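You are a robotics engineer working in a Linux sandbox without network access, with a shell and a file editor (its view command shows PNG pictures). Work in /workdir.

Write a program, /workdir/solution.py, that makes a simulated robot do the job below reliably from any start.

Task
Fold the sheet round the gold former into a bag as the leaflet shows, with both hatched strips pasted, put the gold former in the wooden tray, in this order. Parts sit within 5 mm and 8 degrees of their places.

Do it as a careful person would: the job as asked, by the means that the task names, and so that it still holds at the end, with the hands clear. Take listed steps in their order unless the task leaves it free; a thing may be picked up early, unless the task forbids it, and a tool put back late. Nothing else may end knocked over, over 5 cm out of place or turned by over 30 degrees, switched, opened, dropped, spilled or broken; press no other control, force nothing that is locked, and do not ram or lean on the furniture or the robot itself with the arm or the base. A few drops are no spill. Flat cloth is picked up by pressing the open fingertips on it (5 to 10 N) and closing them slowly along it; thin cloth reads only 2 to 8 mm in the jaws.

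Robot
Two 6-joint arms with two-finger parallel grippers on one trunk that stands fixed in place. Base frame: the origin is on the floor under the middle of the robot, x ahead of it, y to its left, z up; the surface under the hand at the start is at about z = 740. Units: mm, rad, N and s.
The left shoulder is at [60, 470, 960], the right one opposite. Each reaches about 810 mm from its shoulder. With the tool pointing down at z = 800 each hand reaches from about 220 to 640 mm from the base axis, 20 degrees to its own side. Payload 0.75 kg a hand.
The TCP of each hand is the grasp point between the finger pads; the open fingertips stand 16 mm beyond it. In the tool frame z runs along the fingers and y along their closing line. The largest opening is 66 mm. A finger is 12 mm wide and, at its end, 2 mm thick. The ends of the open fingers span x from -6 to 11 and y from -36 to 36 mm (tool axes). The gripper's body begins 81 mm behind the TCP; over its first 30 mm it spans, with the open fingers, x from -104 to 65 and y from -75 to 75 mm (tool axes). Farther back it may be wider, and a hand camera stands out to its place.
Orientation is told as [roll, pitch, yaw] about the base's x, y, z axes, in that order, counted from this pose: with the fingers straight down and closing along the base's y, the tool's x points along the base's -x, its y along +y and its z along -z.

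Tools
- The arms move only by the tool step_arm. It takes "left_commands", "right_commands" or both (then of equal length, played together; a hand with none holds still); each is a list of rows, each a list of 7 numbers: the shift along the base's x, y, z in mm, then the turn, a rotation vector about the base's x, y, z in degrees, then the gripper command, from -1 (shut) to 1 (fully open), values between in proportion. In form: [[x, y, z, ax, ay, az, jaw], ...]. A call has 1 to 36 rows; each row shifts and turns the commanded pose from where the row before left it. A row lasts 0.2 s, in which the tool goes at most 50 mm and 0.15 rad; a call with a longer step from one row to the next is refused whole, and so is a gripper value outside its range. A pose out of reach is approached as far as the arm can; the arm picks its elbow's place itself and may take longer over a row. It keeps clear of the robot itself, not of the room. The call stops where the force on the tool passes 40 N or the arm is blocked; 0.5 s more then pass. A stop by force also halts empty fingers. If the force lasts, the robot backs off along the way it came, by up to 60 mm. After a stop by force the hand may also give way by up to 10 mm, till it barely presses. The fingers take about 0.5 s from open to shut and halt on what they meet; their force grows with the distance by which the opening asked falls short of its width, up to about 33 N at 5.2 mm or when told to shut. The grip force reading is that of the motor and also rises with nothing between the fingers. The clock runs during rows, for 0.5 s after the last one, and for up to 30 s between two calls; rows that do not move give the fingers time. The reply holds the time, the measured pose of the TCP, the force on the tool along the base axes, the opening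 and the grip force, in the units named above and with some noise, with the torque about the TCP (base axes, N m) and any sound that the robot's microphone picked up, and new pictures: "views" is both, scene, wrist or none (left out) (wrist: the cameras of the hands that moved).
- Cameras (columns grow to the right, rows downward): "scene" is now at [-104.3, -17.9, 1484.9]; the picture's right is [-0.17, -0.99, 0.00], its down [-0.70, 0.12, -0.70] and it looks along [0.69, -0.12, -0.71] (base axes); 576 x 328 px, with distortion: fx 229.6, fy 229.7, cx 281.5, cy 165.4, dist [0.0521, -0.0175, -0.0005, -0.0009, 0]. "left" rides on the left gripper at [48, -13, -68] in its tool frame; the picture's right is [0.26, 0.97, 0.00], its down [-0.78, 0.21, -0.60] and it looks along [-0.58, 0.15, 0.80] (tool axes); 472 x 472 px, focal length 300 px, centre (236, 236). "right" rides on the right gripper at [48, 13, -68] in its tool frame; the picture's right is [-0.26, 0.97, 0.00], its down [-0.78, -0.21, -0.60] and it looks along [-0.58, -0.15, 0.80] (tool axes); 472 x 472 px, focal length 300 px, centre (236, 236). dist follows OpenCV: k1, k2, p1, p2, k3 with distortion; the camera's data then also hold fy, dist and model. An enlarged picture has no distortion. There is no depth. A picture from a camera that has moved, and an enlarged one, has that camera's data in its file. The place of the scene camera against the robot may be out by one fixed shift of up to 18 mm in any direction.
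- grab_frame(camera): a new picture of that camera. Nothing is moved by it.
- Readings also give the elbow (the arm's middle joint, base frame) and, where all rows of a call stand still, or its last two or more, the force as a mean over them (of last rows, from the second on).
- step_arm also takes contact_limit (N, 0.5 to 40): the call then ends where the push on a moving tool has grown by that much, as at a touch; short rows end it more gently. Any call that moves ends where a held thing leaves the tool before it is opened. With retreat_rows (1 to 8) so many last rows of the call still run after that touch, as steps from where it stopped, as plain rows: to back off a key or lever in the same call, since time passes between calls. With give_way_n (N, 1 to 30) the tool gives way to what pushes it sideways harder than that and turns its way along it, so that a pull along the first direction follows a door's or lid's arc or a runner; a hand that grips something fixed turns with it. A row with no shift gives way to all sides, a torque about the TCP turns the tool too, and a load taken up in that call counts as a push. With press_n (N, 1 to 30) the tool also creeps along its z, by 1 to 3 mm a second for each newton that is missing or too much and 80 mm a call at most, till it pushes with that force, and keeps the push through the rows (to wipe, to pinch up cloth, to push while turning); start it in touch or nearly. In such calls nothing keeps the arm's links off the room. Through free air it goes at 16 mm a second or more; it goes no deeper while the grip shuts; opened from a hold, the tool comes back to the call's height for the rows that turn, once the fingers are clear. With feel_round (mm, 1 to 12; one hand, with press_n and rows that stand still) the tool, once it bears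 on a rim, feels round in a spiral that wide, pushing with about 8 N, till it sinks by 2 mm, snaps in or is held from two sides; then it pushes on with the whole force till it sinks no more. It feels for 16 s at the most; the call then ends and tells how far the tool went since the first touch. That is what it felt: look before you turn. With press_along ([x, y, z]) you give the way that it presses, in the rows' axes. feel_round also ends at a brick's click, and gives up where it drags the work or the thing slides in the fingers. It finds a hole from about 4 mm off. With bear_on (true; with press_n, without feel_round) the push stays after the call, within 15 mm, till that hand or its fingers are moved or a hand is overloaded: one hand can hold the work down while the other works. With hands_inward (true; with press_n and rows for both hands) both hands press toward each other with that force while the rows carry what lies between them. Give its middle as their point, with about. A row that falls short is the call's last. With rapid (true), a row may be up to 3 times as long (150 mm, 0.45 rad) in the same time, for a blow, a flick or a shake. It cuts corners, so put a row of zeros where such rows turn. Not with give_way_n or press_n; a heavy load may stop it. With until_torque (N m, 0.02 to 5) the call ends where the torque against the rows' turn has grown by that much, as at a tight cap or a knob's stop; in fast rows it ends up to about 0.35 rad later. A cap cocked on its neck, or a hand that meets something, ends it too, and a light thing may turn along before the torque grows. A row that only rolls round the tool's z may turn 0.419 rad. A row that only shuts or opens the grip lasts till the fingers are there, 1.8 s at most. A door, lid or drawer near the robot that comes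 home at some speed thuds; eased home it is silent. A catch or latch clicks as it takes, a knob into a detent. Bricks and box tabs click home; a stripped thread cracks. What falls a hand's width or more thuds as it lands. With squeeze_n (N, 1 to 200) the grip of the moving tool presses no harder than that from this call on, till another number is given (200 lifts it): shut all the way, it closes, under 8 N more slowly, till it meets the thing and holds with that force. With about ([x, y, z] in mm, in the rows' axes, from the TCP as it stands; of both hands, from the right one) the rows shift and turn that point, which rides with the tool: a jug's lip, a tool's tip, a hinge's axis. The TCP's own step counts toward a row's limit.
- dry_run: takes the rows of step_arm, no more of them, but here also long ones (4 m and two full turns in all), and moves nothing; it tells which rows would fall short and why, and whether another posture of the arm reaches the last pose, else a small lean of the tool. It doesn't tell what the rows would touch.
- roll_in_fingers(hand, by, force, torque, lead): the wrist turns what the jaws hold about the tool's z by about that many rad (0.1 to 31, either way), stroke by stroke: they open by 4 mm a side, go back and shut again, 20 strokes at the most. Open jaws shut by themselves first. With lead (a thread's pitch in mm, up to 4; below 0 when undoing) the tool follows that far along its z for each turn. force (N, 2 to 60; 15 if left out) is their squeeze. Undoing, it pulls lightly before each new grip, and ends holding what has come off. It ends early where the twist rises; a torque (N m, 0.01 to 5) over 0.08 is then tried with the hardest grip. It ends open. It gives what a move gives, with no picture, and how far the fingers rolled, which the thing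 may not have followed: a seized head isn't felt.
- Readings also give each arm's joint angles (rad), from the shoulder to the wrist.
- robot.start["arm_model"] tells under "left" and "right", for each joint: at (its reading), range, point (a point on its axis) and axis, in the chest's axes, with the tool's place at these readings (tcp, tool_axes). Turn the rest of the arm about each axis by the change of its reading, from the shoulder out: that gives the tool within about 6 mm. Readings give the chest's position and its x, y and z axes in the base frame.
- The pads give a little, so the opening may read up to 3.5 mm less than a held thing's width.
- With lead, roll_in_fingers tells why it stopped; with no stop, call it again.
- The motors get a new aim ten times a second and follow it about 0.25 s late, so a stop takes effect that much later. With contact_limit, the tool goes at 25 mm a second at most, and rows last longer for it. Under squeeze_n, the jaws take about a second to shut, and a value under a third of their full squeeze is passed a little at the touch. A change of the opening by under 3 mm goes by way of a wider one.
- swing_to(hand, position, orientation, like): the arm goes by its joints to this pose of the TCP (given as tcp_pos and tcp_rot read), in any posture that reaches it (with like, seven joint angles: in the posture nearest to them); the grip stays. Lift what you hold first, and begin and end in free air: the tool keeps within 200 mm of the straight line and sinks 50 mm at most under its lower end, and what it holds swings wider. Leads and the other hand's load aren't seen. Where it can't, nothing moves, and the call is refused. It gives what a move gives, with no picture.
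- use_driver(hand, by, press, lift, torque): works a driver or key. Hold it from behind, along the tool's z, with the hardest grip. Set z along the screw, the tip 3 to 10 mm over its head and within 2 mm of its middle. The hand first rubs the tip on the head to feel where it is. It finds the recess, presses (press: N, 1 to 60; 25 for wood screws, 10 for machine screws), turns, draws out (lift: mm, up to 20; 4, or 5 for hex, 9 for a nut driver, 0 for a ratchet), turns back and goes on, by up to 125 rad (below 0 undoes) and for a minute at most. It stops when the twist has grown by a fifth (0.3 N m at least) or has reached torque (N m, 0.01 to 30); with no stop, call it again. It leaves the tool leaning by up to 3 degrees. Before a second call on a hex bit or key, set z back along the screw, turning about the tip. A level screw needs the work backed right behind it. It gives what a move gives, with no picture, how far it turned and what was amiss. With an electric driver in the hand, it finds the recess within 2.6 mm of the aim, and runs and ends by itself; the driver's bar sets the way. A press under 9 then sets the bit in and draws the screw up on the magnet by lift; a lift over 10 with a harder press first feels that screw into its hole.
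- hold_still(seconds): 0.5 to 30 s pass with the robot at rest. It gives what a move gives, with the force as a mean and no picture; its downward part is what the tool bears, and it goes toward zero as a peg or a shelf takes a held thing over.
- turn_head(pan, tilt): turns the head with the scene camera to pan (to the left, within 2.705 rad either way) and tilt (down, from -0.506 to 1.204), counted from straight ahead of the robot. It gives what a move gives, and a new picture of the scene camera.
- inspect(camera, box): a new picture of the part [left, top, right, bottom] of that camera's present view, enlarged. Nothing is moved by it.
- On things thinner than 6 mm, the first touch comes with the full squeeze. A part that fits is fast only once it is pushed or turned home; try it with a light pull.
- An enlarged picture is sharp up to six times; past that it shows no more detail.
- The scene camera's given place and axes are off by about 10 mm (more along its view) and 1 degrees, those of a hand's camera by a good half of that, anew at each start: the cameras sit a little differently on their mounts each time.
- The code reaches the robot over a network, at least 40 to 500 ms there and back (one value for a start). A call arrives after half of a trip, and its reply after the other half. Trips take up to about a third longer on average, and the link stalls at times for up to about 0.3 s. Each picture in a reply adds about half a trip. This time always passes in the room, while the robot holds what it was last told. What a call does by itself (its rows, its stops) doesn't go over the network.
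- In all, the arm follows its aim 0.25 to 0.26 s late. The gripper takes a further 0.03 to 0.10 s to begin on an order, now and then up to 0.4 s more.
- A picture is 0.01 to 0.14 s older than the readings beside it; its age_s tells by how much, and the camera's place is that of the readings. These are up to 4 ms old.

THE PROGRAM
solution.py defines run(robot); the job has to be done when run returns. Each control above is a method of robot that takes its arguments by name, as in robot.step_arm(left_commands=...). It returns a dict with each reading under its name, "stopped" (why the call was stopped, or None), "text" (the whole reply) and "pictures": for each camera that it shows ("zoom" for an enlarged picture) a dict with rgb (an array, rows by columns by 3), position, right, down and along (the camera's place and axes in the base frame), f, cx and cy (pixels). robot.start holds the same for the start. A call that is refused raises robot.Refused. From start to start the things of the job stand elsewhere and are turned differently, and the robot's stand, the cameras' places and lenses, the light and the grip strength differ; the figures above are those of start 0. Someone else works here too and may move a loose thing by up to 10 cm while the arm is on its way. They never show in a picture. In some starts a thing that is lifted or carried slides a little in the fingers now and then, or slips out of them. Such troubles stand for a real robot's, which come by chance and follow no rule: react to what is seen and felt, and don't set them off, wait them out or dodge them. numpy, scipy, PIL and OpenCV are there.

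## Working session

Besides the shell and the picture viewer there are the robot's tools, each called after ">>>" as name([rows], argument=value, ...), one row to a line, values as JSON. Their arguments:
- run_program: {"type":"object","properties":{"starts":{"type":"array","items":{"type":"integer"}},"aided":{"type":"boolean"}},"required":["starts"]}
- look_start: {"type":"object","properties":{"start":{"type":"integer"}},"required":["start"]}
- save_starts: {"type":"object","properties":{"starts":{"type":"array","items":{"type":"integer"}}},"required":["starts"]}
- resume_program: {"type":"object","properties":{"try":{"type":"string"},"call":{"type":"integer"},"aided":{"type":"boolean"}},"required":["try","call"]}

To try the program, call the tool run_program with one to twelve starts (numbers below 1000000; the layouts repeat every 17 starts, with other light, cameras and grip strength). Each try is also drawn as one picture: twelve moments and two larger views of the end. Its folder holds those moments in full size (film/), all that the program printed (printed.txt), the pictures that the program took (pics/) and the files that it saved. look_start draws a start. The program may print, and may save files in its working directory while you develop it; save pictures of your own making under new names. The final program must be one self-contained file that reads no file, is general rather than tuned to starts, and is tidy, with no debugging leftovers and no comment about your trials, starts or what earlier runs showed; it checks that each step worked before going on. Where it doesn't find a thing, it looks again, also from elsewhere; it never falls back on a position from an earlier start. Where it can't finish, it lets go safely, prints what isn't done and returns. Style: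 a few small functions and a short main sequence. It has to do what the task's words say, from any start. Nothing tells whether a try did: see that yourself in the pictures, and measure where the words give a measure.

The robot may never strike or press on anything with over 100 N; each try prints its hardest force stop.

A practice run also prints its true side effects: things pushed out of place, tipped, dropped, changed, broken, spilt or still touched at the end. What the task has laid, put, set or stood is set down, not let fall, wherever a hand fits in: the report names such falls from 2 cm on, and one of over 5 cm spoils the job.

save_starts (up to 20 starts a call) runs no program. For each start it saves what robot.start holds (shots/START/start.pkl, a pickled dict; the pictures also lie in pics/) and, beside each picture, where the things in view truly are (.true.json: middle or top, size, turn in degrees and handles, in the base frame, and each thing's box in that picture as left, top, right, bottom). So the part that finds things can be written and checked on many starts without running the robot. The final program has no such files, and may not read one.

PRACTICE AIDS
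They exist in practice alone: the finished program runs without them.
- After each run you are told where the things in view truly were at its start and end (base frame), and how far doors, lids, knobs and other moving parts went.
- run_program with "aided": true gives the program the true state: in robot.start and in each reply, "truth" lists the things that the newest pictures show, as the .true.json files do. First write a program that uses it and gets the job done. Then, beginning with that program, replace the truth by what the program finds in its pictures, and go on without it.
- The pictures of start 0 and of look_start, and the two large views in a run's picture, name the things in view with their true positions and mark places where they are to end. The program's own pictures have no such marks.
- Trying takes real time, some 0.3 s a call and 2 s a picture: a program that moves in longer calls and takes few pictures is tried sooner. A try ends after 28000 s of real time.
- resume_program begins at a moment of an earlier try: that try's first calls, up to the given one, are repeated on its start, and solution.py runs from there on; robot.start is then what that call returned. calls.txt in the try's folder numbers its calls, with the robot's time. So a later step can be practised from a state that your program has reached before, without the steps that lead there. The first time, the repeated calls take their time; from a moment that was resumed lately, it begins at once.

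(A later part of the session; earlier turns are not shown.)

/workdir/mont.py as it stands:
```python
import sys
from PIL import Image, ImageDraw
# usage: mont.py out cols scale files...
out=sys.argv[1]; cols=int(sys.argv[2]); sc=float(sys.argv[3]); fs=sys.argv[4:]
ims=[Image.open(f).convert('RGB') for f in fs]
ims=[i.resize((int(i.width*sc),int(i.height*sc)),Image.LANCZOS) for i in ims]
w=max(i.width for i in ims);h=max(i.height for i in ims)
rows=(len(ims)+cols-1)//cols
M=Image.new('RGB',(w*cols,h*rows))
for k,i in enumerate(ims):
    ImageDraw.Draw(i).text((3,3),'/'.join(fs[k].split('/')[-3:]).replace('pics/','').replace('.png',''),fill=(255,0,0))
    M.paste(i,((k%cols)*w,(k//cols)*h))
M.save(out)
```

```bash
cd /workdir; cat src/arm.py src/bench.py
```

```text
# ---------------------------------------------------------------- the arms

TCP, TIP = np.zeros(3), np.array([0.0, 0.0, 16.0])
SAG = np.array([0, 3.4, 2.0, 11, 4, 0]) * 1e-3
FRICTION = np.array([3.0, 10.0, 7.5, 3.0, 4.2, 4.2]) * 1e-3
LOAD_FRICTION = np.array([0, 1.45, 0, 0, 0, 0]) * 1e-3
SOFTNESS = np.array([4, 3.85, 4, 11, 12, 40]) * 1e-3


def swing(*postures):
    """Joint path through postures, straight in the joints."""
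    path = []
    for q0, q1 in zip(postures, postures[1:]):
        n = int(np.ceil(max(np.linalg.norm((q1 - q0) * [14, 14, 10, 7.5, 7.5, 7]), 1)))
        path += [q0 + (q1 - q0) * k / n for k in range(1, n + 1)]
    return path


class Arm:
    """One arm: maps true tool poses to joint readings, and leads the command by the joints' sag and friction."""

    def __init__(self, side, reply):
        self.side = side
        self.errors = np.zeros(13)  # joint zero errors, flex under load, turn and shift of the camera on its mount
        self.sent = read_pose(reply, side)
        self.read(reply)
        self.aim = self.q
        self.jaw = self.width
        self.push = np.zeros(3)  # the force (N) that the fingertips are to put on what they touch
        view, (p, r) = View(reply['pictures'][side]), self.sent
        self.mount = (view.pos - p) @ r, r.T @ view.axes
        self.sense = np.zeros(6)  # the way that each joint last went
        self.lag = np.zeros(12)  # bias and extra friction of the joints, learned as the arm moves
        self.doubt = np.diag(np.r_[[0.003] * 6, 0.25 * FRICTION] ** 2)

    def read(self, reply):
        joints = read_joints(reply, self.side)
        q = inverse(self.side, *read_pose(reply, self.side), np.copysign(1, joints[4]))
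        self.q = q if np.abs(q - joints).max() < 0.05 else joints
        self.width = reply[self.side + '_width']
        self.force = np.array(reply[self.side + '_wrist_force'], float)

    def slip(self, q, errors):
        return errors[:6] + errors[6] * gravity(self.side, q)

    def pose(self, q=None, point=TIP, errors=None):
        q = self.q if q is None else q
        p, r = forward(self.side, q + self.slip(q, self.errors if errors is None else errors))
        return p + r @ point, r

    def camera(self, q, errors):
        """Place and axes of the hand camera; without joint readings, in the tool's axes."""
        p, r = (TCP, np.eye(3)) if q is None else self.pose(q, TCP, errors)
        return p + r @ (self.mount[0] + errors[10:]), r @ rot(errors[7:10]) @ self.mount[1]

    def bearing(self, place):
        d = place[..., :2] - SHOULDER[self.side][:2]
        return np.degrees(np.arctan2(d[..., 1], d[..., 0]))

    def solve(self, p, r, point=TIP, bend=None):
        """Joint readings that truly put this point of the tool at p; NaN where the arm has no leeway."""
        q = inverse(self.side, p - r @ point, r, bend or np.sign(self.aim[4]))
        q = wrap(q - self.slip(q, self.errors))
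        return np.where(leeway(q)[..., None] > 0, q, np.nan)

    def line(self, *poses, point=TIP, step=8.0, turn=0.09):
        """Joint path through (place, orientation) pairs on straight lines."""
        path, (p0, r0) = [], self.pose(self.aim, point)
        for p1, r1 in poses:
            spin = rotvec(r1 @ r0.T)
            n = int(np.ceil(max(np.linalg.norm(p1 - p0) / step, np.linalg.norm(spin) / turn, 1)))
            path += [self.solve(p0 + (p1 - p0) * k / n, rot(spin * k / n) @ r0, point) for k in range(1, n + 1)]
            p0, r0 = p1, r1
        if not np.abs(np.diff([self.aim] + path, axis=0)).max() < 1.0:
            raise Trouble(f'the {self.side} arm does not reach {np.round(p0)}')
        return path

    def rows(self, path, ease):
        """Rows that lead each joint by its friction. With ease the lead is dropped at the end, so nothing creeps on."""
        rows, held, sense = [], self.aim.copy(), np.zeros(6)
        for q in path + path[-1:] * 2:
            going = np.abs(q - held) > 0.12 * FRICTION
            sense[going], held[going] = np.sign(q - held)[going], q[going]
            rows += self.rows_to(q, sense)
        self.aim, self.sense = path[-1], sense
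        return rows + (self.rows_to(self.aim, 0) if ease else [])

    def rows_to(self, q, sense):
        load, (at, axes) = gravity(self.side, q), joint_axes(self.side, q)
        lead = sense * (FRICTION + LOAD_FRICTION * np.abs(load) + self.lag[6:]) - SAG * load - self.lag[:6]
        p, r = forward(self.side, q + lead + SOFTNESS * (np.cross(axes, at[5] - at) @ self.push) / 1000)
        shift, spin = p - self.sent[0], rotvec(r @ self.sent[1].T)
        n = int(max(np.linalg.norm(shift) / 49, np.linalg.norm(spin) / 0.147)) + 1
        self.sent = p, r
        return [[*(shift / n).tolist(), *np.degrees(spin / n).tolist(), self.jaw_command()]] * n

    def jaw_command(self):
        return float(np.clip(self.jaw / 33 - 1, -1, 1))

    def learn(self, before):
        """Kalman update of the lag model from where a free move came to rest."""
        travel = np.abs(self.q - before)
        moved = (self.sense != 0) & (travel > 0.003)
        h = np.hstack([np.eye(6), -np.diag(self.sense)])[moved]
        fresh = 0.35 + min(1.0, 2 * travel.max())
        self.doubt += np.diag((fresh * np.r_[[0.0015] * 6, 0.05 * FRICTION]) ** 2)
        gain = self.doubt @ h.T @ np.linalg.inv(h @ self.doubt @ h.T + 0.001 ** 2 * np.eye(len(h)))
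        self.lag += gain @ np.clip(self.q - self.aim, -0.01, 0.01)[moved]
        self.lag = np.clip(self.lag, np.r_[[-0.015] * 6, -0.5 * FRICTION], np.r_[[0.015] * 6, FRICTION])
        self.doubt -= gain @ h @ self.doubt


class Rig:
    """Both arms and the calls that move them."""

    def __init__(self, robot):
        self.robot = robot
        self.left, self.right = Arm('left', robot.start), Arm('right', robot.start)

    def set_posture(self, arm, q):
        """Lets the robot take a posture by its joints; the commanded pose is then known exactly."""
        p, r = forward(arm.side, q)
        arm.read(self.robot.swing_to(hand=arm.side, position=p.tolist(), like=np.insert(q, 2, 0).tolist(),
                                     orientation=Rotation.from_matrix(r @ DOWN).as_euler('xyz').tolist()))
        arm.sent, arm.aim = (p, r), arm.q

    def play(self, paths, free=True, ease=True, **options):
        """Runs joint paths, given by arm, together. free says that they end touching nothing."""
        before = {arm: arm.q for arm in paths}
        rows = {arm: arm.rows(path, ease) for arm, path in paths.items()}
        count = max(map(len, rows.values()))
        for r in rows.values():
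            r += [[0.0] * 6 + r[-1][6:]] * (count - len(r))
        for part in np.array_split(np.arange(count), (count + 35) // 36):
            commands = {arm.side + '_commands': [r[k] for k in part] for arm, r in rows.items()}
            reply = self.robot.step_arm(**commands, **options)
            self.left.read(reply)
            self.right.read(reply)
            if reply['stopped']:
                for arm in paths:
                    arm.sent, arm.aim = read_pose(reply, arm.side), arm.q
                raise Trouble(reply['stopped'])
        for arm in paths:
            if np.abs(arm.q - arm.aim).max() > 0.2:
                self.set_posture(arm, arm.q)
                raise Trouble(f'the {arm.side} arm left its path')
            if free:
                arm.learn(before[arm])
                arm.aim = arm.q
        return reply

    def move(self, arm, *poses, point=TIP, step=8.0, turn=0.09, within=None, **options):
        """Moves on straight lines; with within, corrects the end until the point is that near (mm)."""
        reply = self.play({arm: arm.line(*poses, point=point, step=step, turn=turn)}, **options)
        for _ in range(2 if within else 0):
            if np.linalg.norm(arm.pose(point=point)[0] - poses[-1][0]) > within:
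                reply = self.play({arm: arm.line(poses[-1], point=point)}, **options)
        return reply

    def grip(self, arm, opening, **options):
        arm.jaw = opening
        arm.read(self.robot.step_arm(**{arm.side + '_commands': [[0.0] * 6 + [arm.jaw_command()]] * 5}, **options))
        return arm.width


def hand(heading, tilt, roll=0.0):
    """Tool orientation (degrees): the fingers lean from straight down toward heading, rolled about their own axis."""
    return rz(np.radians(heading)) @ ry(-np.radians(tilt)) @ rz(np.radians(roll)) @ DOWN


# ---------------------------------------------------------------- the robot at its table

PLACE = np.array([10, 10, 0.1])
ALL_YAWS = np.radians(np.arange(-180, 180, 5))


class Bench:
    """Arms, scene camera and what is known of the things on the table."""

    def __init__(self, robot):
        self.robot, self.rig, self.room = robot, Rig(robot), Room()
        self.left, self.right = self.arms = self.rig.left, self.rig.right
        self.move, self.grip = self.rig.move, self.rig.grip
        self.work = FLAT.copy()
        for arm in self.arms:
            self.rig.set_posture(arm, self.rest(1))
        self.eye = Eye(robot)
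        self.survey = self.brace = None

    def at(self, *point):
        """A point given in the sheet's axes."""
        return WORK.place(self.work, point)

    def toward(self, *direction):
        return rz(self.work[YAW]) @ direction

    @staticmethod
    def rest(bend):
        return np.array([0, -0.3, 1.8, 0, 1.3 if bend > 0 else -0.5, 0])

    def gap(self, arm, q):
        """Distance of a hand from everything, the other hand and the level of the work's top included."""
        other = self.right if arm is self.left else self.left
        points = carried(arm.pose(q, TCP), hand_points(OPEN))
        return min(self.room.hand_gap(arm, q, OPEN), points[:, 2].min() - WORK.corners(self.work)[:, 2].max(),
                   cdist(points, carried(other.pose(point=TCP), hand_points(other.jaw))).min() - 15)

    def travel(self, arm, goal, margin=25.0, **options):
        """Takes the arm through free air to a posture, over the things on the table where need be."""
        arm.push = np.zeros(3)
        if goal[4] * arm.aim[4] < 0:
            self.park(arm)
            self.rig.set_posture(arm, self.rest(goal[4]))
        out, down = self.way_up(arm, arm.aim, margin), self.way_up(arm, goal, margin)[::-1]
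        wanted = min(margin, self.gap(arm, out[-1]) - 3, self.gap(arm, down[0]) - 3)
        routes = [[]] + [[raised(arm, out[-1], h), raised(arm, down[0], h)] for h in (1050, 1130, 1240)]
        routes.append([routes[-1][0], self.rest(goal[4]), routes[-1][1]])
        lacks = [max(wanted - min(self.gap(arm, q) for q in swing(out[-1], *route, down[0])), 0) for route in routes]
        if min(lacks): print('   lacks', np.array(lacks), wanted)  # DBG
        if min(lacks) > margin / 2:
            raise Trouble(f'no clear way for the {arm.side} arm')
        return self.rig.play({arm: swing(*out, *routes[np.argmin(lacks)], *down)}, **options)

    def way_up(self, arm, q, margin):
        """Postures that take the hand up from q, edging away from what is near, until it is in the clear."""
        way, (p, r) = [q], arm.pose(q)
        steps = np.array([[0, 0, 20], [8, 0, 20], [0, 8, 20], [-8, 0, 20], [0, -8, 20]])
        while len(way) < 10 and self.gap(arm, way[-1]) < margin + 15:
            higher = arm.solve(p + steps, r, bend=np.sign(q[4]))
            near = np.flatnonzero(np.abs(higher - way[-1]).max(1) < 1)
            if not len(near):
                break
            k = near[np.minimum(self.room.hand_gap(arm, higher[near], OPEN), 15).argmax()]
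            way.append(higher[k])
            p = p + steps[k]
        return way

    def park(self, *arms):
        for arm in arms or self.arms:
            if np.abs(arm.aim - self.rest(arm.aim[4])).max() > 0.1:
                self.travel(arm, self.rest(arm.aim[4]))

    def choose(self, arm, ways, bends=(1, -1)):
        """Room, number and wrist bend of the best of some ways: roomy enough, early in the list, bent as the arm is."""
        options = [(self.room.rate(arm, way, bend)[-1], k, bend) for k, way in enumerate(ways) for bend in bends]
        return max(options, key=lambda o: min(o[0], 15) - o[1] / len(ways) + 1.5 * o[2] * np.sign(arm.aim[4]))

    def approach(self, arm, ways, bends=(1, -1)):
        """Picks one of several ways, takes the hand to its first pose and returns its number."""
        room, k, bend = self.choose(arm, ways, bends)
        if room < -8:
            raise Trouble(f'no room for the {arm.side} hand')
        arm.jaw = ways[k].jaw
        self.travel(arm, arm.solve(ways[k].places[0], ways[k].turns[0], ways[k].point, bend))
        return k

    def follow(self, arm, way, **options):
        return self.move(arm, *way.poses(), point=way.point, **options)

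    def lift(self, arm, *shift):
        """Ends a push and draws the hand away by a shift in the sheet's axes."""
        arm.push, (p, r) = np.zeros(3), arm.pose(arm.aim)
        self.move(arm, (p + self.toward(*shift), r))

    def hand_view(self, arm, on_tool=False):
        """A new picture of a hand's camera, placed in the base frame or in the tool's axes."""
        view = View(self.robot.grab_frame(camera=arm.side)['pictures'][arm.side])
        view.pos, view.axes = arm.camera(None if on_tool else arm.q, arm.errors)
        return view

    def lookouts(self, state):
        """Views of a thing's last place and of the whole table by the scene camera, then by each hand that is free."""
        if state[X] > 0:
            yield self.eye.look(frame(state)[0], 700), None
        for width in (1350, 900):
            yield self.eye.look(np.array([410, 90, TABLE]), width), None
        for arm in self.arms:
            for turn in (0.3, 0.9) if arm.jaw or arm.width < 10 else ():
                self.travel(arm, np.array([turn, 0, 1.45, 0, 2, 0]))
                view = self.hand_view(arm)
                self.park(arm)
                yield view, arm

    def search(self, name, model, state, yaws=ALL_YAWS, width=560, rough=None):
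        """Finds a thing anywhere on the table, by a rough model first if one is given. Returns the fit."""
        spread = np.r_[PLACE * [1, 1, len(yaws) > 1], np.zeros(len(state) - 3)]
        for view, arm in self.lookouts(state):
            score, guess = locate(view, rough or model, yaws)
            print('   search', name, round(score, 2), guess[:3] * [1, 1, 57.3], end='')  # DBG
            if score > 0.35:
                guess = np.r_[guess, state[3:]]
                close = self.eye.look(frame(guess)[0] + 30 * Z, width)
                for v in (close, view) if arm else (close,):
                    fit = Fit(v, model, guess, spread).refine((16, 8), (COLOUR,)).refine((10, 5, 3))
                    print(' fit', round(fit.share, 2), fit.count, fit.state[:3] * [1, 1, 57.3]); show(fit, name)  # DBG
                    if fit.share > 0.35:
                        return fit
        raise Trouble(f'the {name} is not to be seen')

    def find_holder(self):
        self.room.holder = self.search('holder', HOLDER, self.room.holder, [0], 400).state

    def find_tray(self):
        self.room.tray = self.search('tray', TRAY, self.room.tray, ALL_YAWS[18:54]).state

    def find_work(self):
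        fit = self.search('sheet', WORK, self.work, rough=WRAPPED_FORMER if self.work[R_BACK] > 1 else FORMER)
        self.work = fit.state
        return fit

    def confirm(self, model, state, within=5):
        """Makes sure, with the hands on the spot, that a thing still lies where it was found."""
        view = self.eye.look(model.corners(state).mean(0), 560)
        fit = Fit(view, model, state, np.r_[0.06 * within * PLACE, np.zeros(len(state) - 3)]).refine((within, 3))
        print('   confirm', round(fit.share, 2), fit.count, (fit.state - state)[:3] * [1, 1, 57.3])  # DBG
        if fit.share < 0.35 or np.abs(model.corners(fit.state) - model.corners(state)).max() > within:
            show(fit, 'moved')  # DBG
            raise Trouble('a thing is not where it was expected')
        return view

    def confirm_tray(self):
        """Its edges alone would not tell of a shift along its length, so no table may show where it should be."""
        view = self.confirm(TRAY, self.room.tray, within=12)
        inside = cv2.erode(paint(view, TRAY, self.room.tray), np.ones((7, 7))) == WOOD
        bare = (view.yellow < 0.13) & (view.light > -0.2)
        print('   tray bare', bare[inside].mean())  # DBG
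        if bare[inside].mean() > 0.08:
            raise Trouble('the tray has been moved')

    def viewpoints(self, arm, count):
        """Postures, as unlike as can be, from which the hand camera sees the work."""
        target, dice = self.at(0, 0, 35), np.random.default_rng(0)
        aside, tilt, roll, far = dice.uniform([-50, 0, -95, 190], [50, 60, 95, 320], (500, 4)).T
        r = hand(arm.bearing(target) + aside, tilt, roll)
        q = arm.solve(target - r @ arm.mount[1] @ unit([0, -0.3, 1]) * far[:, None], r, arm.mount[0], 1)
        options = np.array([o for o in q[leeway(q) > 0.15] if self.gap(arm, o) > 45])
        if not len(options):
            return []
        chosen = [options.mean(0)]
        for _ in range(count):
            apart = np.linalg.norm((options[:, None] - chosen) * [2, 2, 2, 1, 1.5, 0.7], axis=2).min(1)
            chosen.append(options[apart.argmax()])
        return sorted(chosen[1:], key=lambda o: o[3] - 0.5 * o[5])

    def calibrate(self, arm, count):
        """Shows the flat work to the scene camera and then, from so many postures, to a hand's camera."""
        view = self.find_work().view
        self.survey.new_station(self.work, 5 * PLACE)
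        self.survey.add(self.eye, None, sight_work(view, self.work, 0.02, 15))
        pictures, good, arm.jaw = [], 0, OPEN
        for q in self.viewpoints(arm, count):
            pictures.append(self.travel(arm, q, margin=42, views='wrist')['pictures'][arm.side])
            view = View(pictures[-1])
            view.pos, view.axes = arm.camera(arm.q, arm.errors)
            self.work[:3] = self.survey.station
            fit = sight_work(view, self.work, 0.06, 10, arm.pose()[0])
            print(round(fit.share, 2), fit.x[-3:], end=' ')  # DBG
            if fit.share > 0.6:
                self.survey.add(arm, arm.q, fit)
                good += 1
        self.park(arm)
        if good < 0.6 * count:
            raise Trouble(f'the {arm.side} camera does not make out the sheet')
        fit = sight_fingers(arm, pictures)
        print('fingers', round(fit.share, 2))  # DBG
        if fit.share > 0.6:
            self.survey.add(arm, None, fit)
        self.work[:3] = self.survey.station
        self.confirm(WORK, self.work)
```

```bash
cd /workdir; grep -n "" runs/062_start24/log.txt | sed -n '/== folding and pasting/,$p' | cut -c1-200 | head -70; ls runs/062_start24 | head -80 | tr '\n' ' '
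```

```text
107:== folding and pasting the bottom t=714 90 91 91 90 89 89 89 89 90 | sheet [0.9 4.4 1. ] -0 t0 | former [0.3 4.6 0. ] -0 t0   (255)
108:   mouth 83
109:    76 [ 80.4 -27.   51. ] [ 1.2 -0.1] [25.9  3.6 -6.4] [-15.4   1.4   0.7]
110:    64 [ 76.1 -25.6  52.4] [5.3 2.1] [34.4  4.1 -7.7] [-20.6  -1.8   0.9]
111:STOPPED 265 stopped in row 4 (left hand): the force on the tool passed its limit at 40 N (the readings are from after the stop); the commanded pose is now the measured one
112:off t=740 90 91 91 90 89 89 89 89 90 | sheet [-6.4  9.6  1. ] -3 t1 | former [-1.1  8.5  1. ] -3 t1 tip [ 75.5 -32.9  81.7] F [-0.2  0.7 -1.8] [-0.5  0.6 -3. ] (267)
113:   mouth 75
114:    68 [ 73. -29.  53.] [3.9 2.7] [26.6  4.2 -8.5] [-13.8  -0.3  -1.3]
115:    56 [ 67.8 -28.4  56.2] [9.7 6.8] [28.1  1.8 -6.9] [-17.2  -2.3  -0.9]
116:STOPPED 278 stopped in row 4 (left hand): the force on the tool passed its limit at 40 N (the readings are from after the stop); the commanded pose is now the measured one
117:off t=774 90 91 91 90 89 89 89 89 90 | sheet [-16.    9.2   1. ] -2 t0 | former [-1.8  7.4  0. ] -2 t0 tip [ 59.1 -34.9  82.2] F [ 2.6  0.7 -2. ] [ 2.5 -5.1 -0.1] (280)
118:   mouth 66
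119:    59 [ 63.9 -30.3  51.9] [2.7 1.5] [24.9  3.8 -6.5] [-12.   -0.2  -5.1]
120:    47 [ 61.6 -30.4  54.4] [7.3 4.6] [28.4  3.1 -5.3] [-16.8  -2.1  -3.5]
121:    35 [ 56.1 -28.5  56.4] [10.9  7.4] [34.8  2.7 -6.8] [-28.3   2.2  -0.1]
122:STOPPED 292 stopped in row 3 (left hand): the force on the tool passed its limit at 40 N (the readings are from after the stop); the commanded pose is now the measured one
123:off t=808 90 91 91 90 89 89 89 89 90 | sheet [-24.9   9.4   1. ] -2 t0 | former [-2.7  7.4  0. ] -2 t0 tip [ 49.9 -32.4  78.1] F [-2.  -1.7 -1.9] [-2.2  2.1  0.3] (294)
124:   mouth 57
125:    50 [ 55.2 -29.7  52. ] [2.6 1.4] [24.3  4.7 -5.9] [-15.7   1.3  -4.4]
126:    38 [ 51.7 -29.7  55.4] [9.6 6.3] [32.1  3.9 -6.1] [-19.6  -2.5  -1.8]
127:off t=841 90 91 91 90 89 89 89 89 90 | sheet [-27.1   9.1   2. ] -2 t1 | former [-2.8  7.2  3. ] -2 t1 tip [ 51.  -37.3  76.7] F [-4.5 -2.3  0.5] [-2.1  2.   0.9] (306)
128:    47 [50.4 -1.6 53.3] [5.4 3.4] [21.9  0.9 -6.5] [-12.7   2.5  -3.3]
129:    35 [42.9 -1.2 53.5] [5.1 3.6] [25.3  0.2 -7.5] [-16.4   0.2  -1.6]
130:    23 [26.4 -1.4 53.5] [4.5 3.8] [24.8  0.1 -7.6] [-15.8  -0.6   0.9]
131:    11 [13.9 -1.7 53.4] [4.4 3.9] [24.8  0.7 -7.3] [-14.6  -0.8   0.2]
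132:    -1 [ 3.5 -1.3 53.2] [4.1 4.1] [24.   1.2 -6.7] [-14.   -2.2   0. ]
133:    -13 [-8.1 -1.3 53.5] [4.5 4.4] [23.1  0.6 -5.8] [-13.5  -1.   -1.3]
134:    -25 [-18.9  -1.6  53.3] [5.1 4.6] [23.4  0.3 -4.4] [-14.3  -0.   -0.6]
135:    -37 [-31.   -1.4  53.5] [5.8 4.7] [24.8  0.2 -6.4] [-17.    2.7   0.3]
136:    -49 [-44.9  -1.4  53. ] [4.8 4.1] [25.5  1.3 -2.7] [-14.6  -2.6   0.6]
137:    -61 [-55.1  -2.1  53.2] [5.5 4.5] [24.7  2.8 -4.5] [-16.3   1.7   0.4]
138:    -73 [-65.6  -1.8  53.3] [7. 5.] [27.4  2.4 -2.7] [-20.8   2.6   0.6]
139:    -79 [-71.4  -2.1  52.6] [6.4 4.6] [26.7  0.9 -2.9] [-17.8  -1.5  -0.8]
140:    -85 [-112.9  -12.7   45.8] [-0.5  1. ] [ 4.   0.7 -2.5] [-2.5  1.   2.1]
141:off t=881 90 91 91 90 89 89 89 89 90 | sheet [-174.6  -63.2    0. ] 46 t0 | former [-3.3  4.8  4. ] -0 t0 tip [-95.2  -6.6  69. ] F [-1.8 -0.3  0.8] [ 4.3 -3.6 -2.1] (325)
142:Trouble while taking the bag off the former: the bag does not come off the former
143:Traceback (most recent call last):
144:  File "solution.py", line 1762, in carry_out
145:    steps[left[0]](bench)
146:    ~~~~~~~~~~~~~~^^^^^^^
147:  File "solution.py", line 1670, in push_bag_off
148:    raise Trouble('the bag does not come off the former')
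149:<run_path>.Trouble: the bag does not come off the former
150:
151:TROUBLE t=881 90 91 91 90 89 89 89 89 90 | sheet [-174.6  -63.2    0. ] 46 t0 | former [-3.3  4.8  4. ] -0 t0   (326)
152:   search tray 0.97 [ 528.6 -176.4    0. ] fit 0.99 113 [ 529.1 -175.3    0.4]
153:   search sheet 0.16 [ 425.2  117.6 -170. ]   search sheet 0.18 [ 420.2  130.2 -160. ]   search sheet 0.17 [ 424.7  117.7 -170. ]   search sheet 0.3 [225.2 150.8 -10. ]   search sheet 0.16 [398.6 
154:Traceback (most recent call last):
155:  File "solution.py", line 1759, in carry_out
156:    prepare(bench)
157:    ~~~~~~~^^^^^^^
158:  File "solution.py", line 1851, in once
159:    else: prepare(b)
160:          ~~~~~~~^^^
161:  File "solution.py", line 1736, in hold_tube
162:    bench.find_work()
163:    ~~~~~~~~~~~~~~~^^
164:  File "solution.py", line 1032, in find_work
165:    fit = self.search('sheet', WORK, self.work, rough=WRAPPED_FORMER if self.work[R_BACK] > 1 else FORMER)
166:  File "solution.py", line 1023, in search
167:    raise Trouble(f'the {name} is not to be seen')
168:<run_path>.Trouble: the sheet is not to be seen
169:
170:TROUBLE t=942 90 91 91 90 89 89 89 89 90 | sheet [-178.5  -62.     0. ] 48 t0 | former [-9.1  8.2 -1. ] -0 t0   (349)
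171:   search tray 0.97 [ 528.3 -176.3    0. ] fit 1.0 115 [ 529.  -175.4    0.4]
172:   search sheet 0.16 [ 423.2  124.6 -165. ]   search sheet 0.18 [ 420.3  130.3 -160. ]   search sheet 0.17 [ 424.6  118.  -170. ]   search sheet 0.33 [ 401.8  140.5 -170. ]   search sheet 0.16 [40
173:Traceback (most recent call last):
174:  File "solution.py", line 1759, in carry_out
175:    prepare(bench)
176:    ~~~~~~~^^^^^^^
calls.txt film film.png k009.pkl k038.pkl k066.pkl k096.pkl k106.pkl k122.pkl k155.pkl k205.pkl k256.pkl log.txt pics printed.txt solution.py v005_holder.jpg v005_holder.npz v007_tray.jpg v007_tray.npz v008_Tlook_round.jpg v011_sheet.jpg v011_sheet.npz v027_sheet.jpg v027_sheet.npz v037_Tgauging.jpg v042_holder.jpg v042_holder.npz v044_tray.jpg v044_tray.npz v046_sheet.jpg v046_sheet.npz v055_sheet.jpg v055_sheet.npz v064_sheet.jpg v064_sheet.npz v065_Tlay_out_sheet.jpg v068_holder.jpg v068_holder.npz v085_paste.jpg v085_paste.npz v095_Tpasting.jpg v104_Treleased.jpg v105_Traising.jpg v121_Tclosing.jpg v126_tray.jpg v126_tray.npz v128_sheet.jpg v128_sheet.npz v137_sheet.jpg v137_sheet.npz v146_sheet.jpg v146_sheet.npz v154_Thold_tube.jpg v165_flap8.jpg v165_flap8.npz v166_Tseen.jpg v174_flap8.jpg v174_flap8.npz v175_Tseen.jpg v183_flap12.jpg v183_flap12.npz v184_Tseen.jpg v191_flap9.jpg v191_flap9.npz v192_Tseen.jpg v201_flap13.jpg v201_flap13.npz v202_Tseen.jpg v204_Tflaps.jpg v207_holder.jpg v207_holder.npz v224_paste.jpg v224_paste.npz v252_flap14.jpg v252_flap14.npz v253_Tseen.jpg v255_Tfolding.jpg v267_Toff.jpg v280_Toff.jpg 
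```

```bash
cd /workdir; cat src/tube.py; cat src/dbg.py
```

```text
# ---------------------------------------------------------------- the tube: sides up, left back down, right back on top

def blade(roll):
    """The tip of the lower finger of an open hand that is rolled by a quarter turn."""
    return 3, 34.3 * np.sign(roll), 16


def wing_stroke(sign, keys, roll=0):
    """A stroke across the left (1) or the right (-1) wing. Each key is a distance from the middle, a height and a tilt."""
    v, z, tilt = np.transpose(keys)
    return Stroke(np.c_[0 * v, sign * v - 0.6, z], -90 * sign, tilt, roll, OPEN, blade(roll) if roll else TIP)


def scoops(sign):
    keys = ((168, 60, 25), (165, 13, 25), (140, 12, 25), (125, 25, 30), (100, 42, 36), (75, 48, 42), (51, 43, 47),
            (105, 48, 38), (142, 62, 30))
    return [wing_stroke(sign, keys, roll) for roll in (90, -90)]


def side_stroke(sign):
    return wing_stroke(sign, ((147, 100, 32), (143, 52, 34), (118, 68, 44), (86, 76, 52), (54, 44, 55)))


def back_stroke(sign):
    keys = ((60, 50), (56, 86), (33, 76), (27, 57)) if sign > 0 else ((60, 50), (56, 94), (15, 84), (0, 58))
    return wing_stroke(sign, [(v, z, 55) for v, z in keys])


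def wing_room(bench, arm, strokes, stations):
    """The room that an arm has for some strokes on the wing that lies on its side."""
    signs, room = wing_of(arm, stations), np.zeros(len(stations))
    for sign in set(signs):
        room[signs == sign] = bench.room.best(arm, strokes(sign), stations[signs == sign])
    return room


def wing_of(arm, station):
    return -SENSE[arm.side] * np.sign(np.cos(station[..., YAW]))


def tube_needs(bench):
    needs = [lambda s: 100 * (np.abs(np.cos(s[:, YAW])) - 0.65), lambda s: s[:, X] - 318,
             lambda s: 3 * bench.room.clearance(footprint(FLAT), s), partial(paste_room, bench, 'side')]
    for strokes in (lambda sign: [side_stroke(sign)], lambda sign: [back_stroke(sign)], scoops):
        needs += [partial(wing_room, bench, arm, strokes) for arm in bench.arms]
    return needs


def together(bench, ways, part, **options):
    paths = {arm: arm.line(*way[part].poses(), point=way.point, step=6) for arm, way in ways.items()}
    bench.rig.play(paths, **options)


def start_both(bench, strokes):
    ways = {}
    for arm in bench.arms:
        options = [stroke.at(bench.work) for stroke in strokes(wing_of(arm, bench.work))]
        ways[arm] = options[bench.approach(arm, options)]
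    return ways


def raise_wings(bench):
    """Both hands scoop the wings up at once, so that their pushes on the work cancel."""
    ways = start_both(bench, scoops)
    bench.confirm(WORK, bench.work)
    together(bench, ways, slice(1, 2))
    together(bench, ways, slice(2, -2), free=False)
    bench.robot.hold_still(seconds=5)
    together(bench, ways, slice(-2, None), free=False)
    tell(bench, 'released')  # DBG
    bench.work[[L_SIDE, R_SIDE, L_BACK, R_BACK]] = np.radians([48, 48, 8, 8])


def find_mouth(bench):
    """How far along the former its top is covered by paper."""
    view, u = bench.eye.look(bench.at(0, 0, 25), 400), np.arange(-77, 92)
    pixels = view.project(WORK.place(bench.work, box(u, (-30, 0, 30), (50,)).reshape(-1, 3, 3)))
    paper = 1 - 2 * view.sample(view.gold, pixels) - view.sample(view.dark, pixels)
    print('   mouth', u[np.cumsum(paper.mean(1)).argmax()])  # DBG
    return u[np.cumsum(paper.mean(1)).argmax()]


def fold_tube(bench):
    ways = start_both(bench, lambda sign: [side_stroke(sign)])
    bench.confirm(WORK, bench.work)
    together(bench, ways, slice(1, None), free=False)
    arms = sorted(bench.arms, key=lambda a: -wing_of(a, bench.work))
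    for arm, force in zip(arms, (4, 7)):
        bench.follow(arm, back_stroke(wing_of(arm, bench.work)).at(bench.work), step=6, free=False)
        arm.push = -force * Z
        bench.rig.play({arm: [arm.aim]}, free=False, ease=False)
    bench.robot.hold_still(seconds=6)
    bench.work[[L_SIDE, R_SIDE, L_BACK, R_BACK]] = np.pi / 2
    for arm in arms:
        bench.lift(arm, 0, 25 * wing_of(arm, bench.work), 30)
    bench.park()
    if find_mouth(bench) < 40:
        bench.work[[L_SIDE, R_SIDE, L_BACK, R_BACK]] = np.radians(48)
        raise Trouble('the seam has sprung open')


def draw(fit, scale=1):
    im = cv2.resize(np.ascontiguousarray(fit.view.rgb), None, fx=scale, fy=scale)
    w, px, n, kind = fit.samples((0, 1, 2, 3))
    for p, k in zip(px, kind):
        cv2.circle(im, tuple(int(round(v)) for v in ((p + .5) * scale - .5) * 16), 16, [(255, 0, 0), (0, 200, 0), (255, 0, 255), (0, 160, 255)][k], -1, cv2.LINE_AA, 4)
    cv2.putText(im, f'{fit.share:.2f} {fit.count}', (5, im.shape[0] - 8), 0, 0.6, (255, 0, 0), 2)
    return im
def show(fit, name):
    n = Spy.me.n if Spy.me else 0; cv2.imwrite(f'v{n:03d}_{name}.jpg', draw(fit)[..., ::-1])
    v = fit.view; np.savez_compressed(f'v{n:03d}_{name}.npz', rgb=v.rgb, position=v.pos, right=v.axes[:, 0], down=v.axes[:, 1], along=v.axes[:, 2], f=v.f, cx=v.centre[0] + .5, cy=v.centre[1] + .5, state=fit.prior[:-6])
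def sheet(ims, cols, name, scale=1):
    h = max(i.shape[0] for i in ims); w = max(i.shape[1] for i in ims); rows = (len(ims) + cols - 1) // cols
    M = np.zeros((h * rows, w * cols, 3), np.uint8)
    for k, i in enumerate(ims): M[k // cols * h:k // cols * h + i.shape[0], k % cols * w:k % cols * w + i.shape[1]] = i
    cv2.imwrite(name, cv2.resize(M, None, fx=scale, fy=scale, interpolation=cv2.INTER_AREA)[..., ::-1])
def tdict(reply):
    return {x['name'].replace('white scored ', '').replace('sheet ', '').replace(' flap',''): x for x in reply.get('truth') or []}
def true_flat(reply):
    t = tdict(reply)
    ref = {('gold former','centre'):(33.7,0),('sheet','centre'):(0,0),('bottom','centre'):(-102.4,0),('bottom','pivot'):(-81.3,0),('left back','centre'):(1.1,127.8),('left back','pivot'):(1.4,98.8),('left point','centre'):(-95.7,126),('left point','pivot'):(-80,122.3),('left side','centre'):(1.4,74.4),('left tuck','centre'):(-92,74.4),('right back','centre'):(1.1,-129.3),('right back','pivot'):(1.4,-100.3),('right point','centre'):(-95.7,-127.4),('right point','pivot'):(-80,-123.7),('right side','centre'):(1.4,-75.3),('right tuck','centre'):(-92,-75.3)}
    a = np.array([complex(*v) for k, v in ref.items() if k[0] in t]); b = np.array([complex(*t[k[0]][k[1]][:2]) for k in ref if k[0] in t])
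    r = ((b - b.mean()) * np.conj(a - a.mean())).sum(); r /= abs(r); o = b.mean() - r * a.mean()
    s = FLAT.copy(); s[:3] = o.real, o.imag, np.angle(r); return s
import pickle, io, traceback
np.set_printoptions(precision=1, suppress=True, linewidth=220)
class Spy:
    me = None
    def __init__(s, robot): Spy.me = s; s.r = robot; s.n = 0; s.start = robot.start; s.Refused = robot.Refused; s.last = robot.start; s.t = robot.start.get('time', 0); s.truth = tdict(robot.start)
    def __getattr__(s, k):
        f = getattr(s.r, k)
        def g(**kw):
            s.n += 1; r = f(**kw); s.last = r; s.t = r.get('time', s.t); s.truth.update(tdict(r))
            if r.get('stopped'): print('STOPPED', s.n, r['stopped'])
            for l in r.get('text', '').split('\n'):
                if 'sound' in l or 'thud' in l: print('SOUND', s.n, l)
            return r
        return g
class _P(pickle.Pickler):
    def persistent_id(s, o):
        if isinstance(o, Spy): return 'robot'
        if o is Survey.miss: return 'Survey.miss'
        if isinstance(o, type) and globals().get(o.__name__) is o and o.__module__ == Spy.__module__: return o.__name__
class Stop(BaseException): pass
def keep(job, name):
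    job.robot.hold_still(seconds=0.5); job.done = getattr(job, 'done', []) + [name]
    with open(f'k{job.robot.n:03d}.pkl', 'wb') as f: _P(f).dump((job.robot.n, job))
    if STOP and STOP in name: raise Stop
import builtins
def print(*a, **k):
    if not Spy.me or not Spy.me.start or str(a[0]).startswith(('Trouble', 'Not done', 'The bag', 'STOPPED', 'SOUND')): builtins.print(*[str(x)[:160] if Spy.me and Spy.me.start else x for x in a], **k)
    if Spy.me and Spy.me.start:
        with open('log.txt', 'a') as f: builtins.print(*a, **k, file=f)
def run(robot):
    b = restore(robot, '/workdir/runs/' + PKL + '.pkl') if PKL else Bench(Spy(robot)); done = list(getattr(b, 'done', []))
    try:
        for prepare, steps in STAGES:
            def once(b):
                if prepare.__name__ in done: done.remove(prepare.__name__)
                else: prepare(b)
            once.__name__ = prepare.__name__; steps = {k: v for k, v in steps.items() if k not in done}
            if not steps:
                if b.done[-1] in dict(STAGES)[prepare]: let_go(b)
            elif carry_out(b, once, steps): return print('Not done')
        print('The bag is done')
    except Stop: pass
    except Exception: builtins.print(traceback.format_exc()[-900:]); tell(b, 'CRASH')
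def restore(robot, blob):
    spy = Spy(robot); u = pickle.Unpickler(io.BytesIO(blob) if isinstance(blob, bytes) else open(blob, 'rb'))
    u.persistent_load = lambda k: spy if k == 'robot' else eval(k)
    spy.n, job = u.load()
    return job
def tell(job, tag='', point=None):
    if not job.robot.truth: return print(tag, f't={job.robot.t:.0f} (call {job.robot.n})')
    v = job.eye.look(WORK.place(job.work, [0, 0, 25]), 520); t = job.robot.truth; F = rz(job.work[YAW]); o = job.at(0, 0, 0)
    cv2.imwrite(f'v{job.robot.n:03d}_T{tag.replace("== ", "").split()[0]}.jpg', v.rgb[..., ::-1])
    print(tag, f't={job.robot.t:.0f}', ' '.join(f"{abs(t[k]['now']):.0f}" if k in t else '?' for k in ('left side','left back','right side','right back','left tuck','right tuck','left point','right point','bottom')),
          *[f"| {k[-6:]} {(t[k]['centre'] - o) @ F - d} {np.degrees(wrap(2 * (np.radians(t[k]['yaw'] + 90) - job.work[YAW]))) / 2:.0f} t{t[k]['tilt']}" for k, d in (('sheet', 0), ('gold former', np.array([33.7, 0, 25]))) if k in t],
          '' if point is None else f'tip {(job.left.pose(point=np.array(point))[0] - o) @ F}', '' if point is None else f'F {job.left.force @ F} {job.right.force @ F}', f'({job.robot.n})')
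    return v
```

```bash
cd /workdir; for r in 058_start4 058_start13 061_start28 061_start33 061_start21 062_start34 062_start18 062_start20 062_start22 062_start23; do echo "## $r $(grep '== folding and' runs/$r/log.txt | cut -c34-75)"; sed -n '/== folding and pasting/,$p' runs/$r/log.txt | grep "^    -\?[0-9]* \[\|STOPPED" | head -6 | cut -c1-110; done
```

```text
## 058_start4 
## 058_start13 
## 061_start28  t=628 91 89 90 90 89 90 90 90 90 | sheet 
    75 [ 79.9 -29.2  50.4] [-0.3  0.5] [19.8  6.1 -3.7] [-10.8  -1.1   0.1]
    63 [ 66.9 -28.2  50.3] [0.  0.4] [22.1  6.3 -4.6] [-12.2  -1.9   0.8]
    51 [ 52.5 -28.1  50.2] [-0.3  0.1] [22.8  6.5 -4. ] [-18.4   1.2   1.7]
    39 [ 37.  -27.1  50.2] [-1.7 -0.2] [22.3  7.5 -2.2] [-19.5   1.7   3.5]
    33 [37.9 -1.9 50.3] [-0.3  0.1] [18.7  7.6 -3.7] [-9.1 -0.6  2.1]
    21 [29.4 -2.5 50.2] [-0.5  0.3] [17.7  3.1 -1.4] [-11.1   0.   -0.3]
## 061_start33  t=630 91 90 90 90 89 89 90 90 90 | sheet 
    75 [ 78.7 -29.3  51.3] [1.5 1.1] [18.6  1.2 -4.3] [-2.8 -7.6  0.1]
    63 [ 74.2 -28.9  51.8] [2.7 1.5] [17.3  1.2 -4.8] [-6.1  2.6  0.8]
    51 [ 66.2 -28.7  52. ] [4.3 2.2] [21.9  0.4 -4. ] [-8.6 -0.7 -0.1]
    39 [ 37.7 -28.3  51. ] [1. 1.] [18.1  2.5 -2.8] [-5.1 -1.1 -0.5]
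    34 [35.6  0.2 51. ] [0.2 0.8] [18.2  1.4 -2. ] [-6.5 -0.9 -1.2]
    22 [30.3  0.3 51.6] [2.3 1.7] [19.2  0.4 -2.9] [-8.   0.1 -0.8]
## 061_start21  t=626 92 89 90 91 89 89 90 90 90 | sheet 
    76 [ 82.6 -27.6  49.5] [ 0.7 -0.1] [21.3  3.6 -4.2] [-13.   -0.1  -0.7]
    64 [ 65.7 -26.3  49.6] [ 0.1 -0.1] [19.6  1.4 -2.3] [-11.7  -0.6   2.9]
    52 [ 51.8 -26.2  49.5] [-0.4 -0.2] [19.   2.7 -2.7] [-11.8   0.7   2.4]
    48 [51.4  0.5 49.5] [-0.4 -0.3] [18.6  3.6 -4.6] [-6.5 -2.5  1.3]
    36 [44.4  0.8 50.2] [0.9 0.2] [18.5  1.5 -3.8] [-13.5   2.3   0.2]
    24 [28.3  0.4 49.9] [-0.4 -0.2] [20.6 -1.  -2.5] [-14.5   2.1   1.5]
## 062_start34  t=526 92 89 90 91 89 89 90 90 90 | sheet 
    76 [ 80.6 -29.4  50.4] [1.3 0.1] [22.7  2.7 -3.2] [-8.2 -3.4  0.2]
    64 [ 65.3 -29.   50.3] [ 0.6 -0.1] [20.9  1.8 -2.5] [-11.4   4.4   0.9]
    52 [ 53.4 -28.5  50.2] [ 0.6 -0.1] [23.   3.6 -3.1] [-13.1   2.1   1. ]
    40 [ 40.8 -28.1  50.1] [-0.1 -0.4] [22.5  3.  -2.3] [-11.4   2.4   2. ]
    36 [37.8 -0.4 50.3] [-0.1 -0.3] [19.7  2.1 -1.5] [-9.2  3.2  2. ]
    24 [28.7 -0.8 50.4] [ 0.5 -0.3] [21.7  0.1 -2.6] [-12.6   2.8  -0.2]
## 062_start18  t=592 92 89 90 91 89 89 90 90 90 | sheet 
    75 [ 77.5 -28.7  51.2] [1.1 0.5] [19.3  1.9 -1.8] [-5.7 -2.6  0.1]
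    63 [ 70.1 -28.   51.6] [3.1 1.6] [24.5  3.7 -4.7] [-8.1 -5.9  0.8]
    51 [ 49.4 -27.3  50.4] [0.9 0.1] [21.5  3.2 -2.7] [-11.9   1.8   0.8]
    45 [46.5 -0.5 50.4] [1.1 0.2] [19.3  2.8 -4.3] [-11.1   1.1  -0.4]
    33 [36.1 -0.2 50.7] [2.3 0.5] [19.5  1.5 -3.4] [-15.4   4.    0.7]
    21 [21.5 -0.2 50.1] [ 1.4 -0. ] [20.5  2.4 -2.8] [-11.3   0.5   0.1]
## 062_start20  t=615 92 89 90 90 89 89 90 90 90 | sheet 
    76 [ 77.6 -29.8  50.9] [1.2 0.5] [24.1  6.4 -4. ] [-11.4   0.4  -0.5]
    64 [ 75.  -29.1  50.8] [0.8 0.6] [29.9  6.5 -5.9] [-15.5  -3.8  -0.1]
    52 [ 46.  -29.3  50.4] [-0.6 -0. ] [21.4  6.6 -2.1] [-8.8  0.8  2.4]
    41 [44.1 -1.1 50.8] [0.1 0.4] [21.2  5.  -3.2] [-6.8 -1.5  2.5]
    29 [35.4 -1.1 51.1] [1.  0.6] [22.6  4.4 -4.4] [-11.9   0.6   1.1]
    17 [24.  -1.3 51.2] [0.9 0.5] [22.9  3.2 -4.1] [-13.8   2.    0.9]
## 062_start22  t=682 91 90 91 90 89 89 90 90 90 | sheet 
    76 [ 82.6 -28.2  50.3] [0.9 0.7] [23.6  7.  -4.6] [-7.1 -6.9  0.7]
    64 [ 79.7 -27.6  51. ] [2.9 1.5] [28.   4.6 -4.5] [-16.8   0.9  -0.4]
    52 [ 50.2 -26.8  49.9] [0.1 0.1] [25.2  9.  -4. ] [-15.9   3.6   2.8]
    46 [50.6 -0.6 50. ] [1.  0.2] [22.8  7.3 -3.8] [-9.8 -1.9  0.7]
    34 [44.  -0.6 50.2] [1.5 0.6] [22.7  4.8 -3.1] [-15.2   5.   -0.3]
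    22 [29.6 -0.3 50.2] [0.7 0.1] [24.7  3.8 -2.7] [-15.8   3.9   1.4]
## 062_start23  t=895 90 91 92 89 89 89 90 90 90 | sheet 
    76 [ 77.5 -25.8  51.8] [1.2 0.1] [22.9  6.  -5.5] [-14.6   5.8  -0.3]
    64 [ 74.6 -25.4  51.9] [3.3 0.4] [29.   5.4 -5.8] [-23.3   7.1  -0.1]
    52 [ 69.7 -24.7  53.1] [5.6 2.1] [32.1  4.4 -6.1] [-18.6  -3.8  -0.5]
STOPPED 399 stopped in row 5 (left hand): the force on the tool passed its limit at 40 N (the readings are fro
    64 [ 65.2 -31.7  53.8] [4.7 3.2] [19.1  5.2 -6.2] [-11.2   2.8  -3.4]
    52 [ 59.6 -31.3  53.9] [5.8 3.4] [22.4  3.1 -6.2] [-20.1   9.5  -2.9]
```

```bash
cd /workdir; cat src/room.py; ls runs/062_start24/film runs/062_start24/*Toff*
```

```text
# ---------------------------------------------------------------- keeping clear

OPEN = 66.0
HAND_BODY = np.vstack([box((-18, 25), np.linspace(-76, 76, 7), (-73, -100)),
                       box((45, 65), (-25, 0, 25), (-66, -111)),
                       box((-115, -85, -55), (-25, 0, 25), (-93, -140)),
                       box((-30, 30), (0,), (-130, -165, -200, -230)),
                       box((-15, 15), (-28, 28), (-130, -165, -200, -230))])
FINGER_BODY = np.vstack([box((-4, 10), (1,), (16,)), box((-12, 17), (3, 13), (-10,)), box((-26, 31), (6, 27), (-45,))])
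DECK_FRONT, DECK_TOP = 180.0, 842.0


def hand_points(jaw):
    finger = FINGER_BODY + [0, jaw / 2, 0]
    return np.vstack([finger, finger * [1, -1, 1], HAND_BODY])


def carried(pose, points):
    """Points that ride with a pose, or with each of an array of poses."""
    return pose[0][..., None, :] + points @ np.swapaxes(pose[1], -1, -2)


def frame(station):
    """The pose of a thing that lies on the table at x, y and yaw."""
    return station[..., :3] * [1, 1, 0] + TABLE * Z, rz(station[..., YAW])


def outside(*gaps):
    """Distance from a body, given how far each point lies beyond each of its bounds."""
    gaps = np.array(gaps)
    return np.sqrt((np.maximum(gaps, 0) ** 2).sum(0)) + np.minimum(gaps.max(0), 0)


class Way:
    """The poses that one point of a hand runs through in the base frame, with the jaws at some opening."""

    def __init__(self, places, turns, jaw, point):
        self.places, self.turns, self.jaw, self.point = places, turns, jaw, point

    def __getitem__(self, part):
        return Way(self.places[part], self.turns[part], self.jaw, self.point)

    def poses(self):
        return zip(self.places, self.turns)


class Stroke:
    """A way in the axes of the work. Heading, tilt and roll hold for all of its places, or are given for each."""

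    def __init__(self, places, heading, tilt, roll=0, jaw=OPEN, point=TIP):
        self.places, self.jaw, self.point = np.array(places, float), jaw, np.array(point, float)
        self.turns = np.broadcast_to(hand(heading, tilt, roll), (len(self.places), 3, 3))

    def at(self, station):
        base = frame(station)
        return Way(carried(base, self.places), base[1][..., None, :, :] @ self.turns, self.jaw, self.point)

    def riding(self, stations):
        """The way at the first of a row of stations, whose end then goes along with the work to the others."""
        way = self.at(stations)
        return Way(np.concatenate([way.places[..., 0, :-1, :], way.places[..., -1, :]], -2),
                   np.concatenate([way.turns[..., 0, :-1, :, :], way.turns[..., -1, :, :]], -3), self.jaw, self.point)


class Room:
    """What stands round the work: holder with bottle, tray, the leaflet and other things at the back."""

    def __init__(self):
        self.holder = self.tray = np.array([-500.0, 0, 0])  # out of the way until they have been seen
        self.back = 540.0

    def gaps(self, points, floor=5):
        """Distance of each point from the nearest of these things, with the tray filled up to floor."""
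        x, y, z = np.moveaxis(points - TABLE * Z, -1, 0)
        across = np.hypot(x - self.holder[0], y - self.holder[1])
        local = np.abs((points[..., :2] - self.tray[:2]) @ rz(self.tray[2])[:2, :2])
        rim = outside(local[..., 0] - 142, local[..., 1] - 72)
        return np.min([outside(across - 40, z - 7), outside(across - 29, z - 74), outside(across - 22, z - 144),
                       outside(np.abs(rim) - 3, z - 20), outside(rim, z - floor),
                       outside(self.back + 0.3 * z - x, -60 - y, z - 280), outside(self.back + 130 - x, z - 180),
                       outside(x - DECK_FRONT, z + TABLE - DECK_TOP)], axis=0)

    def hand_gap(self, arm, q, jaw):
        """Distance of a hand from these things and from the robot's deck, and of its body from the table."""
        shape = hand_points(jaw)
        points, read = carried(arm.pose(q, TCP), shape), carried(forward(arm.side, q), shape)
        deck = outside(read[..., 0] - DECK_FRONT, read[..., 2] - DECK_TOP)
        table = np.where(shape[:, 2] < -50, points[..., 2] - TABLE, np.inf)
        return np.min([self.gaps(points), deck, table], axis=(0, -1))

    def rate(self, arm, way, bend):
        """How comfortably (mm of room, the joints' leeway counted alike) an arm gets as far as each pose of a way."""
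        q = arm.solve(way.places, way.turns, way.point, bend)
        smooth = np.logical_and.accumulate((np.abs(np.diff(q, axis=-2, prepend=q[..., :1, :])) < 1.6).all(-1), -1)
        room, q = np.full(smooth.shape, -99.0), q[smooth]
        room[smooth] = np.minimum(100 * leeway(q), self.hand_gap(arm, q, way.jaw))
        return np.minimum.accumulate(room, -1)

    def best(self, arm, strokes, stations):
        """The room that an arm has for the best of several strokes, at each of an array of stations of the work."""
        return np.max([self.rate(arm, s.at(stations), bend)[..., -1] for s in strokes for bend in (1, -1)], 0)

    def clearance(self, shape, stations):
        return self.gaps(carried(frame(stations), shape), floor=20).min(-1)


def raised(arm, q, height):
    """The posture q with its wrist lifted to a height, and drawn in where it would be out of reach."""
    wrist = links(arm.side, q)[1] - SHOULDER[arm.side]
    wrist[2] = max(wrist[2], height - SHOULDER[arm.side][2])
    far = np.linalg.norm(wrist[:2])
    wrist[:2] *= np.clip(far, 240, np.sqrt(560 ** 2 - wrist[2] ** 2)) / far
    return np.r_[inverse(arm.side, SHOULDER[arm.side] + wrist - HAND * Z, DOWN)[:3], q[3:]]
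runs/062_start24/v267_Toff.jpg
runs/062_start24/v280_Toff.jpg
runs/062_start24/v294_Toff.jpg
runs/062_start24/v306_Toff.jpg
runs/062_start24/v325_Toff.jpg

runs/062_start24/film:
00_0s.png
01_46s.png
02_76s.png
03_132s.png
04_175s.png
05_247s.png
06_310s.png
07_439s.png
08_545s.png
09_756s.png
10_891s.png
11_1033s.png
```

```bash
cd /workdir; python mont.py m.png 3 0.8 runs/062_start24/v255_Tfolding.jpg runs/062_start24/v267_Toff.jpg runs/062_start24/v306_Toff.jpg runs/062_start24/v325_Toff.jpg runs/062_start24/film/09_756s.png runs/062_start24/film/10_891s.png
```

```text
(no output)
```

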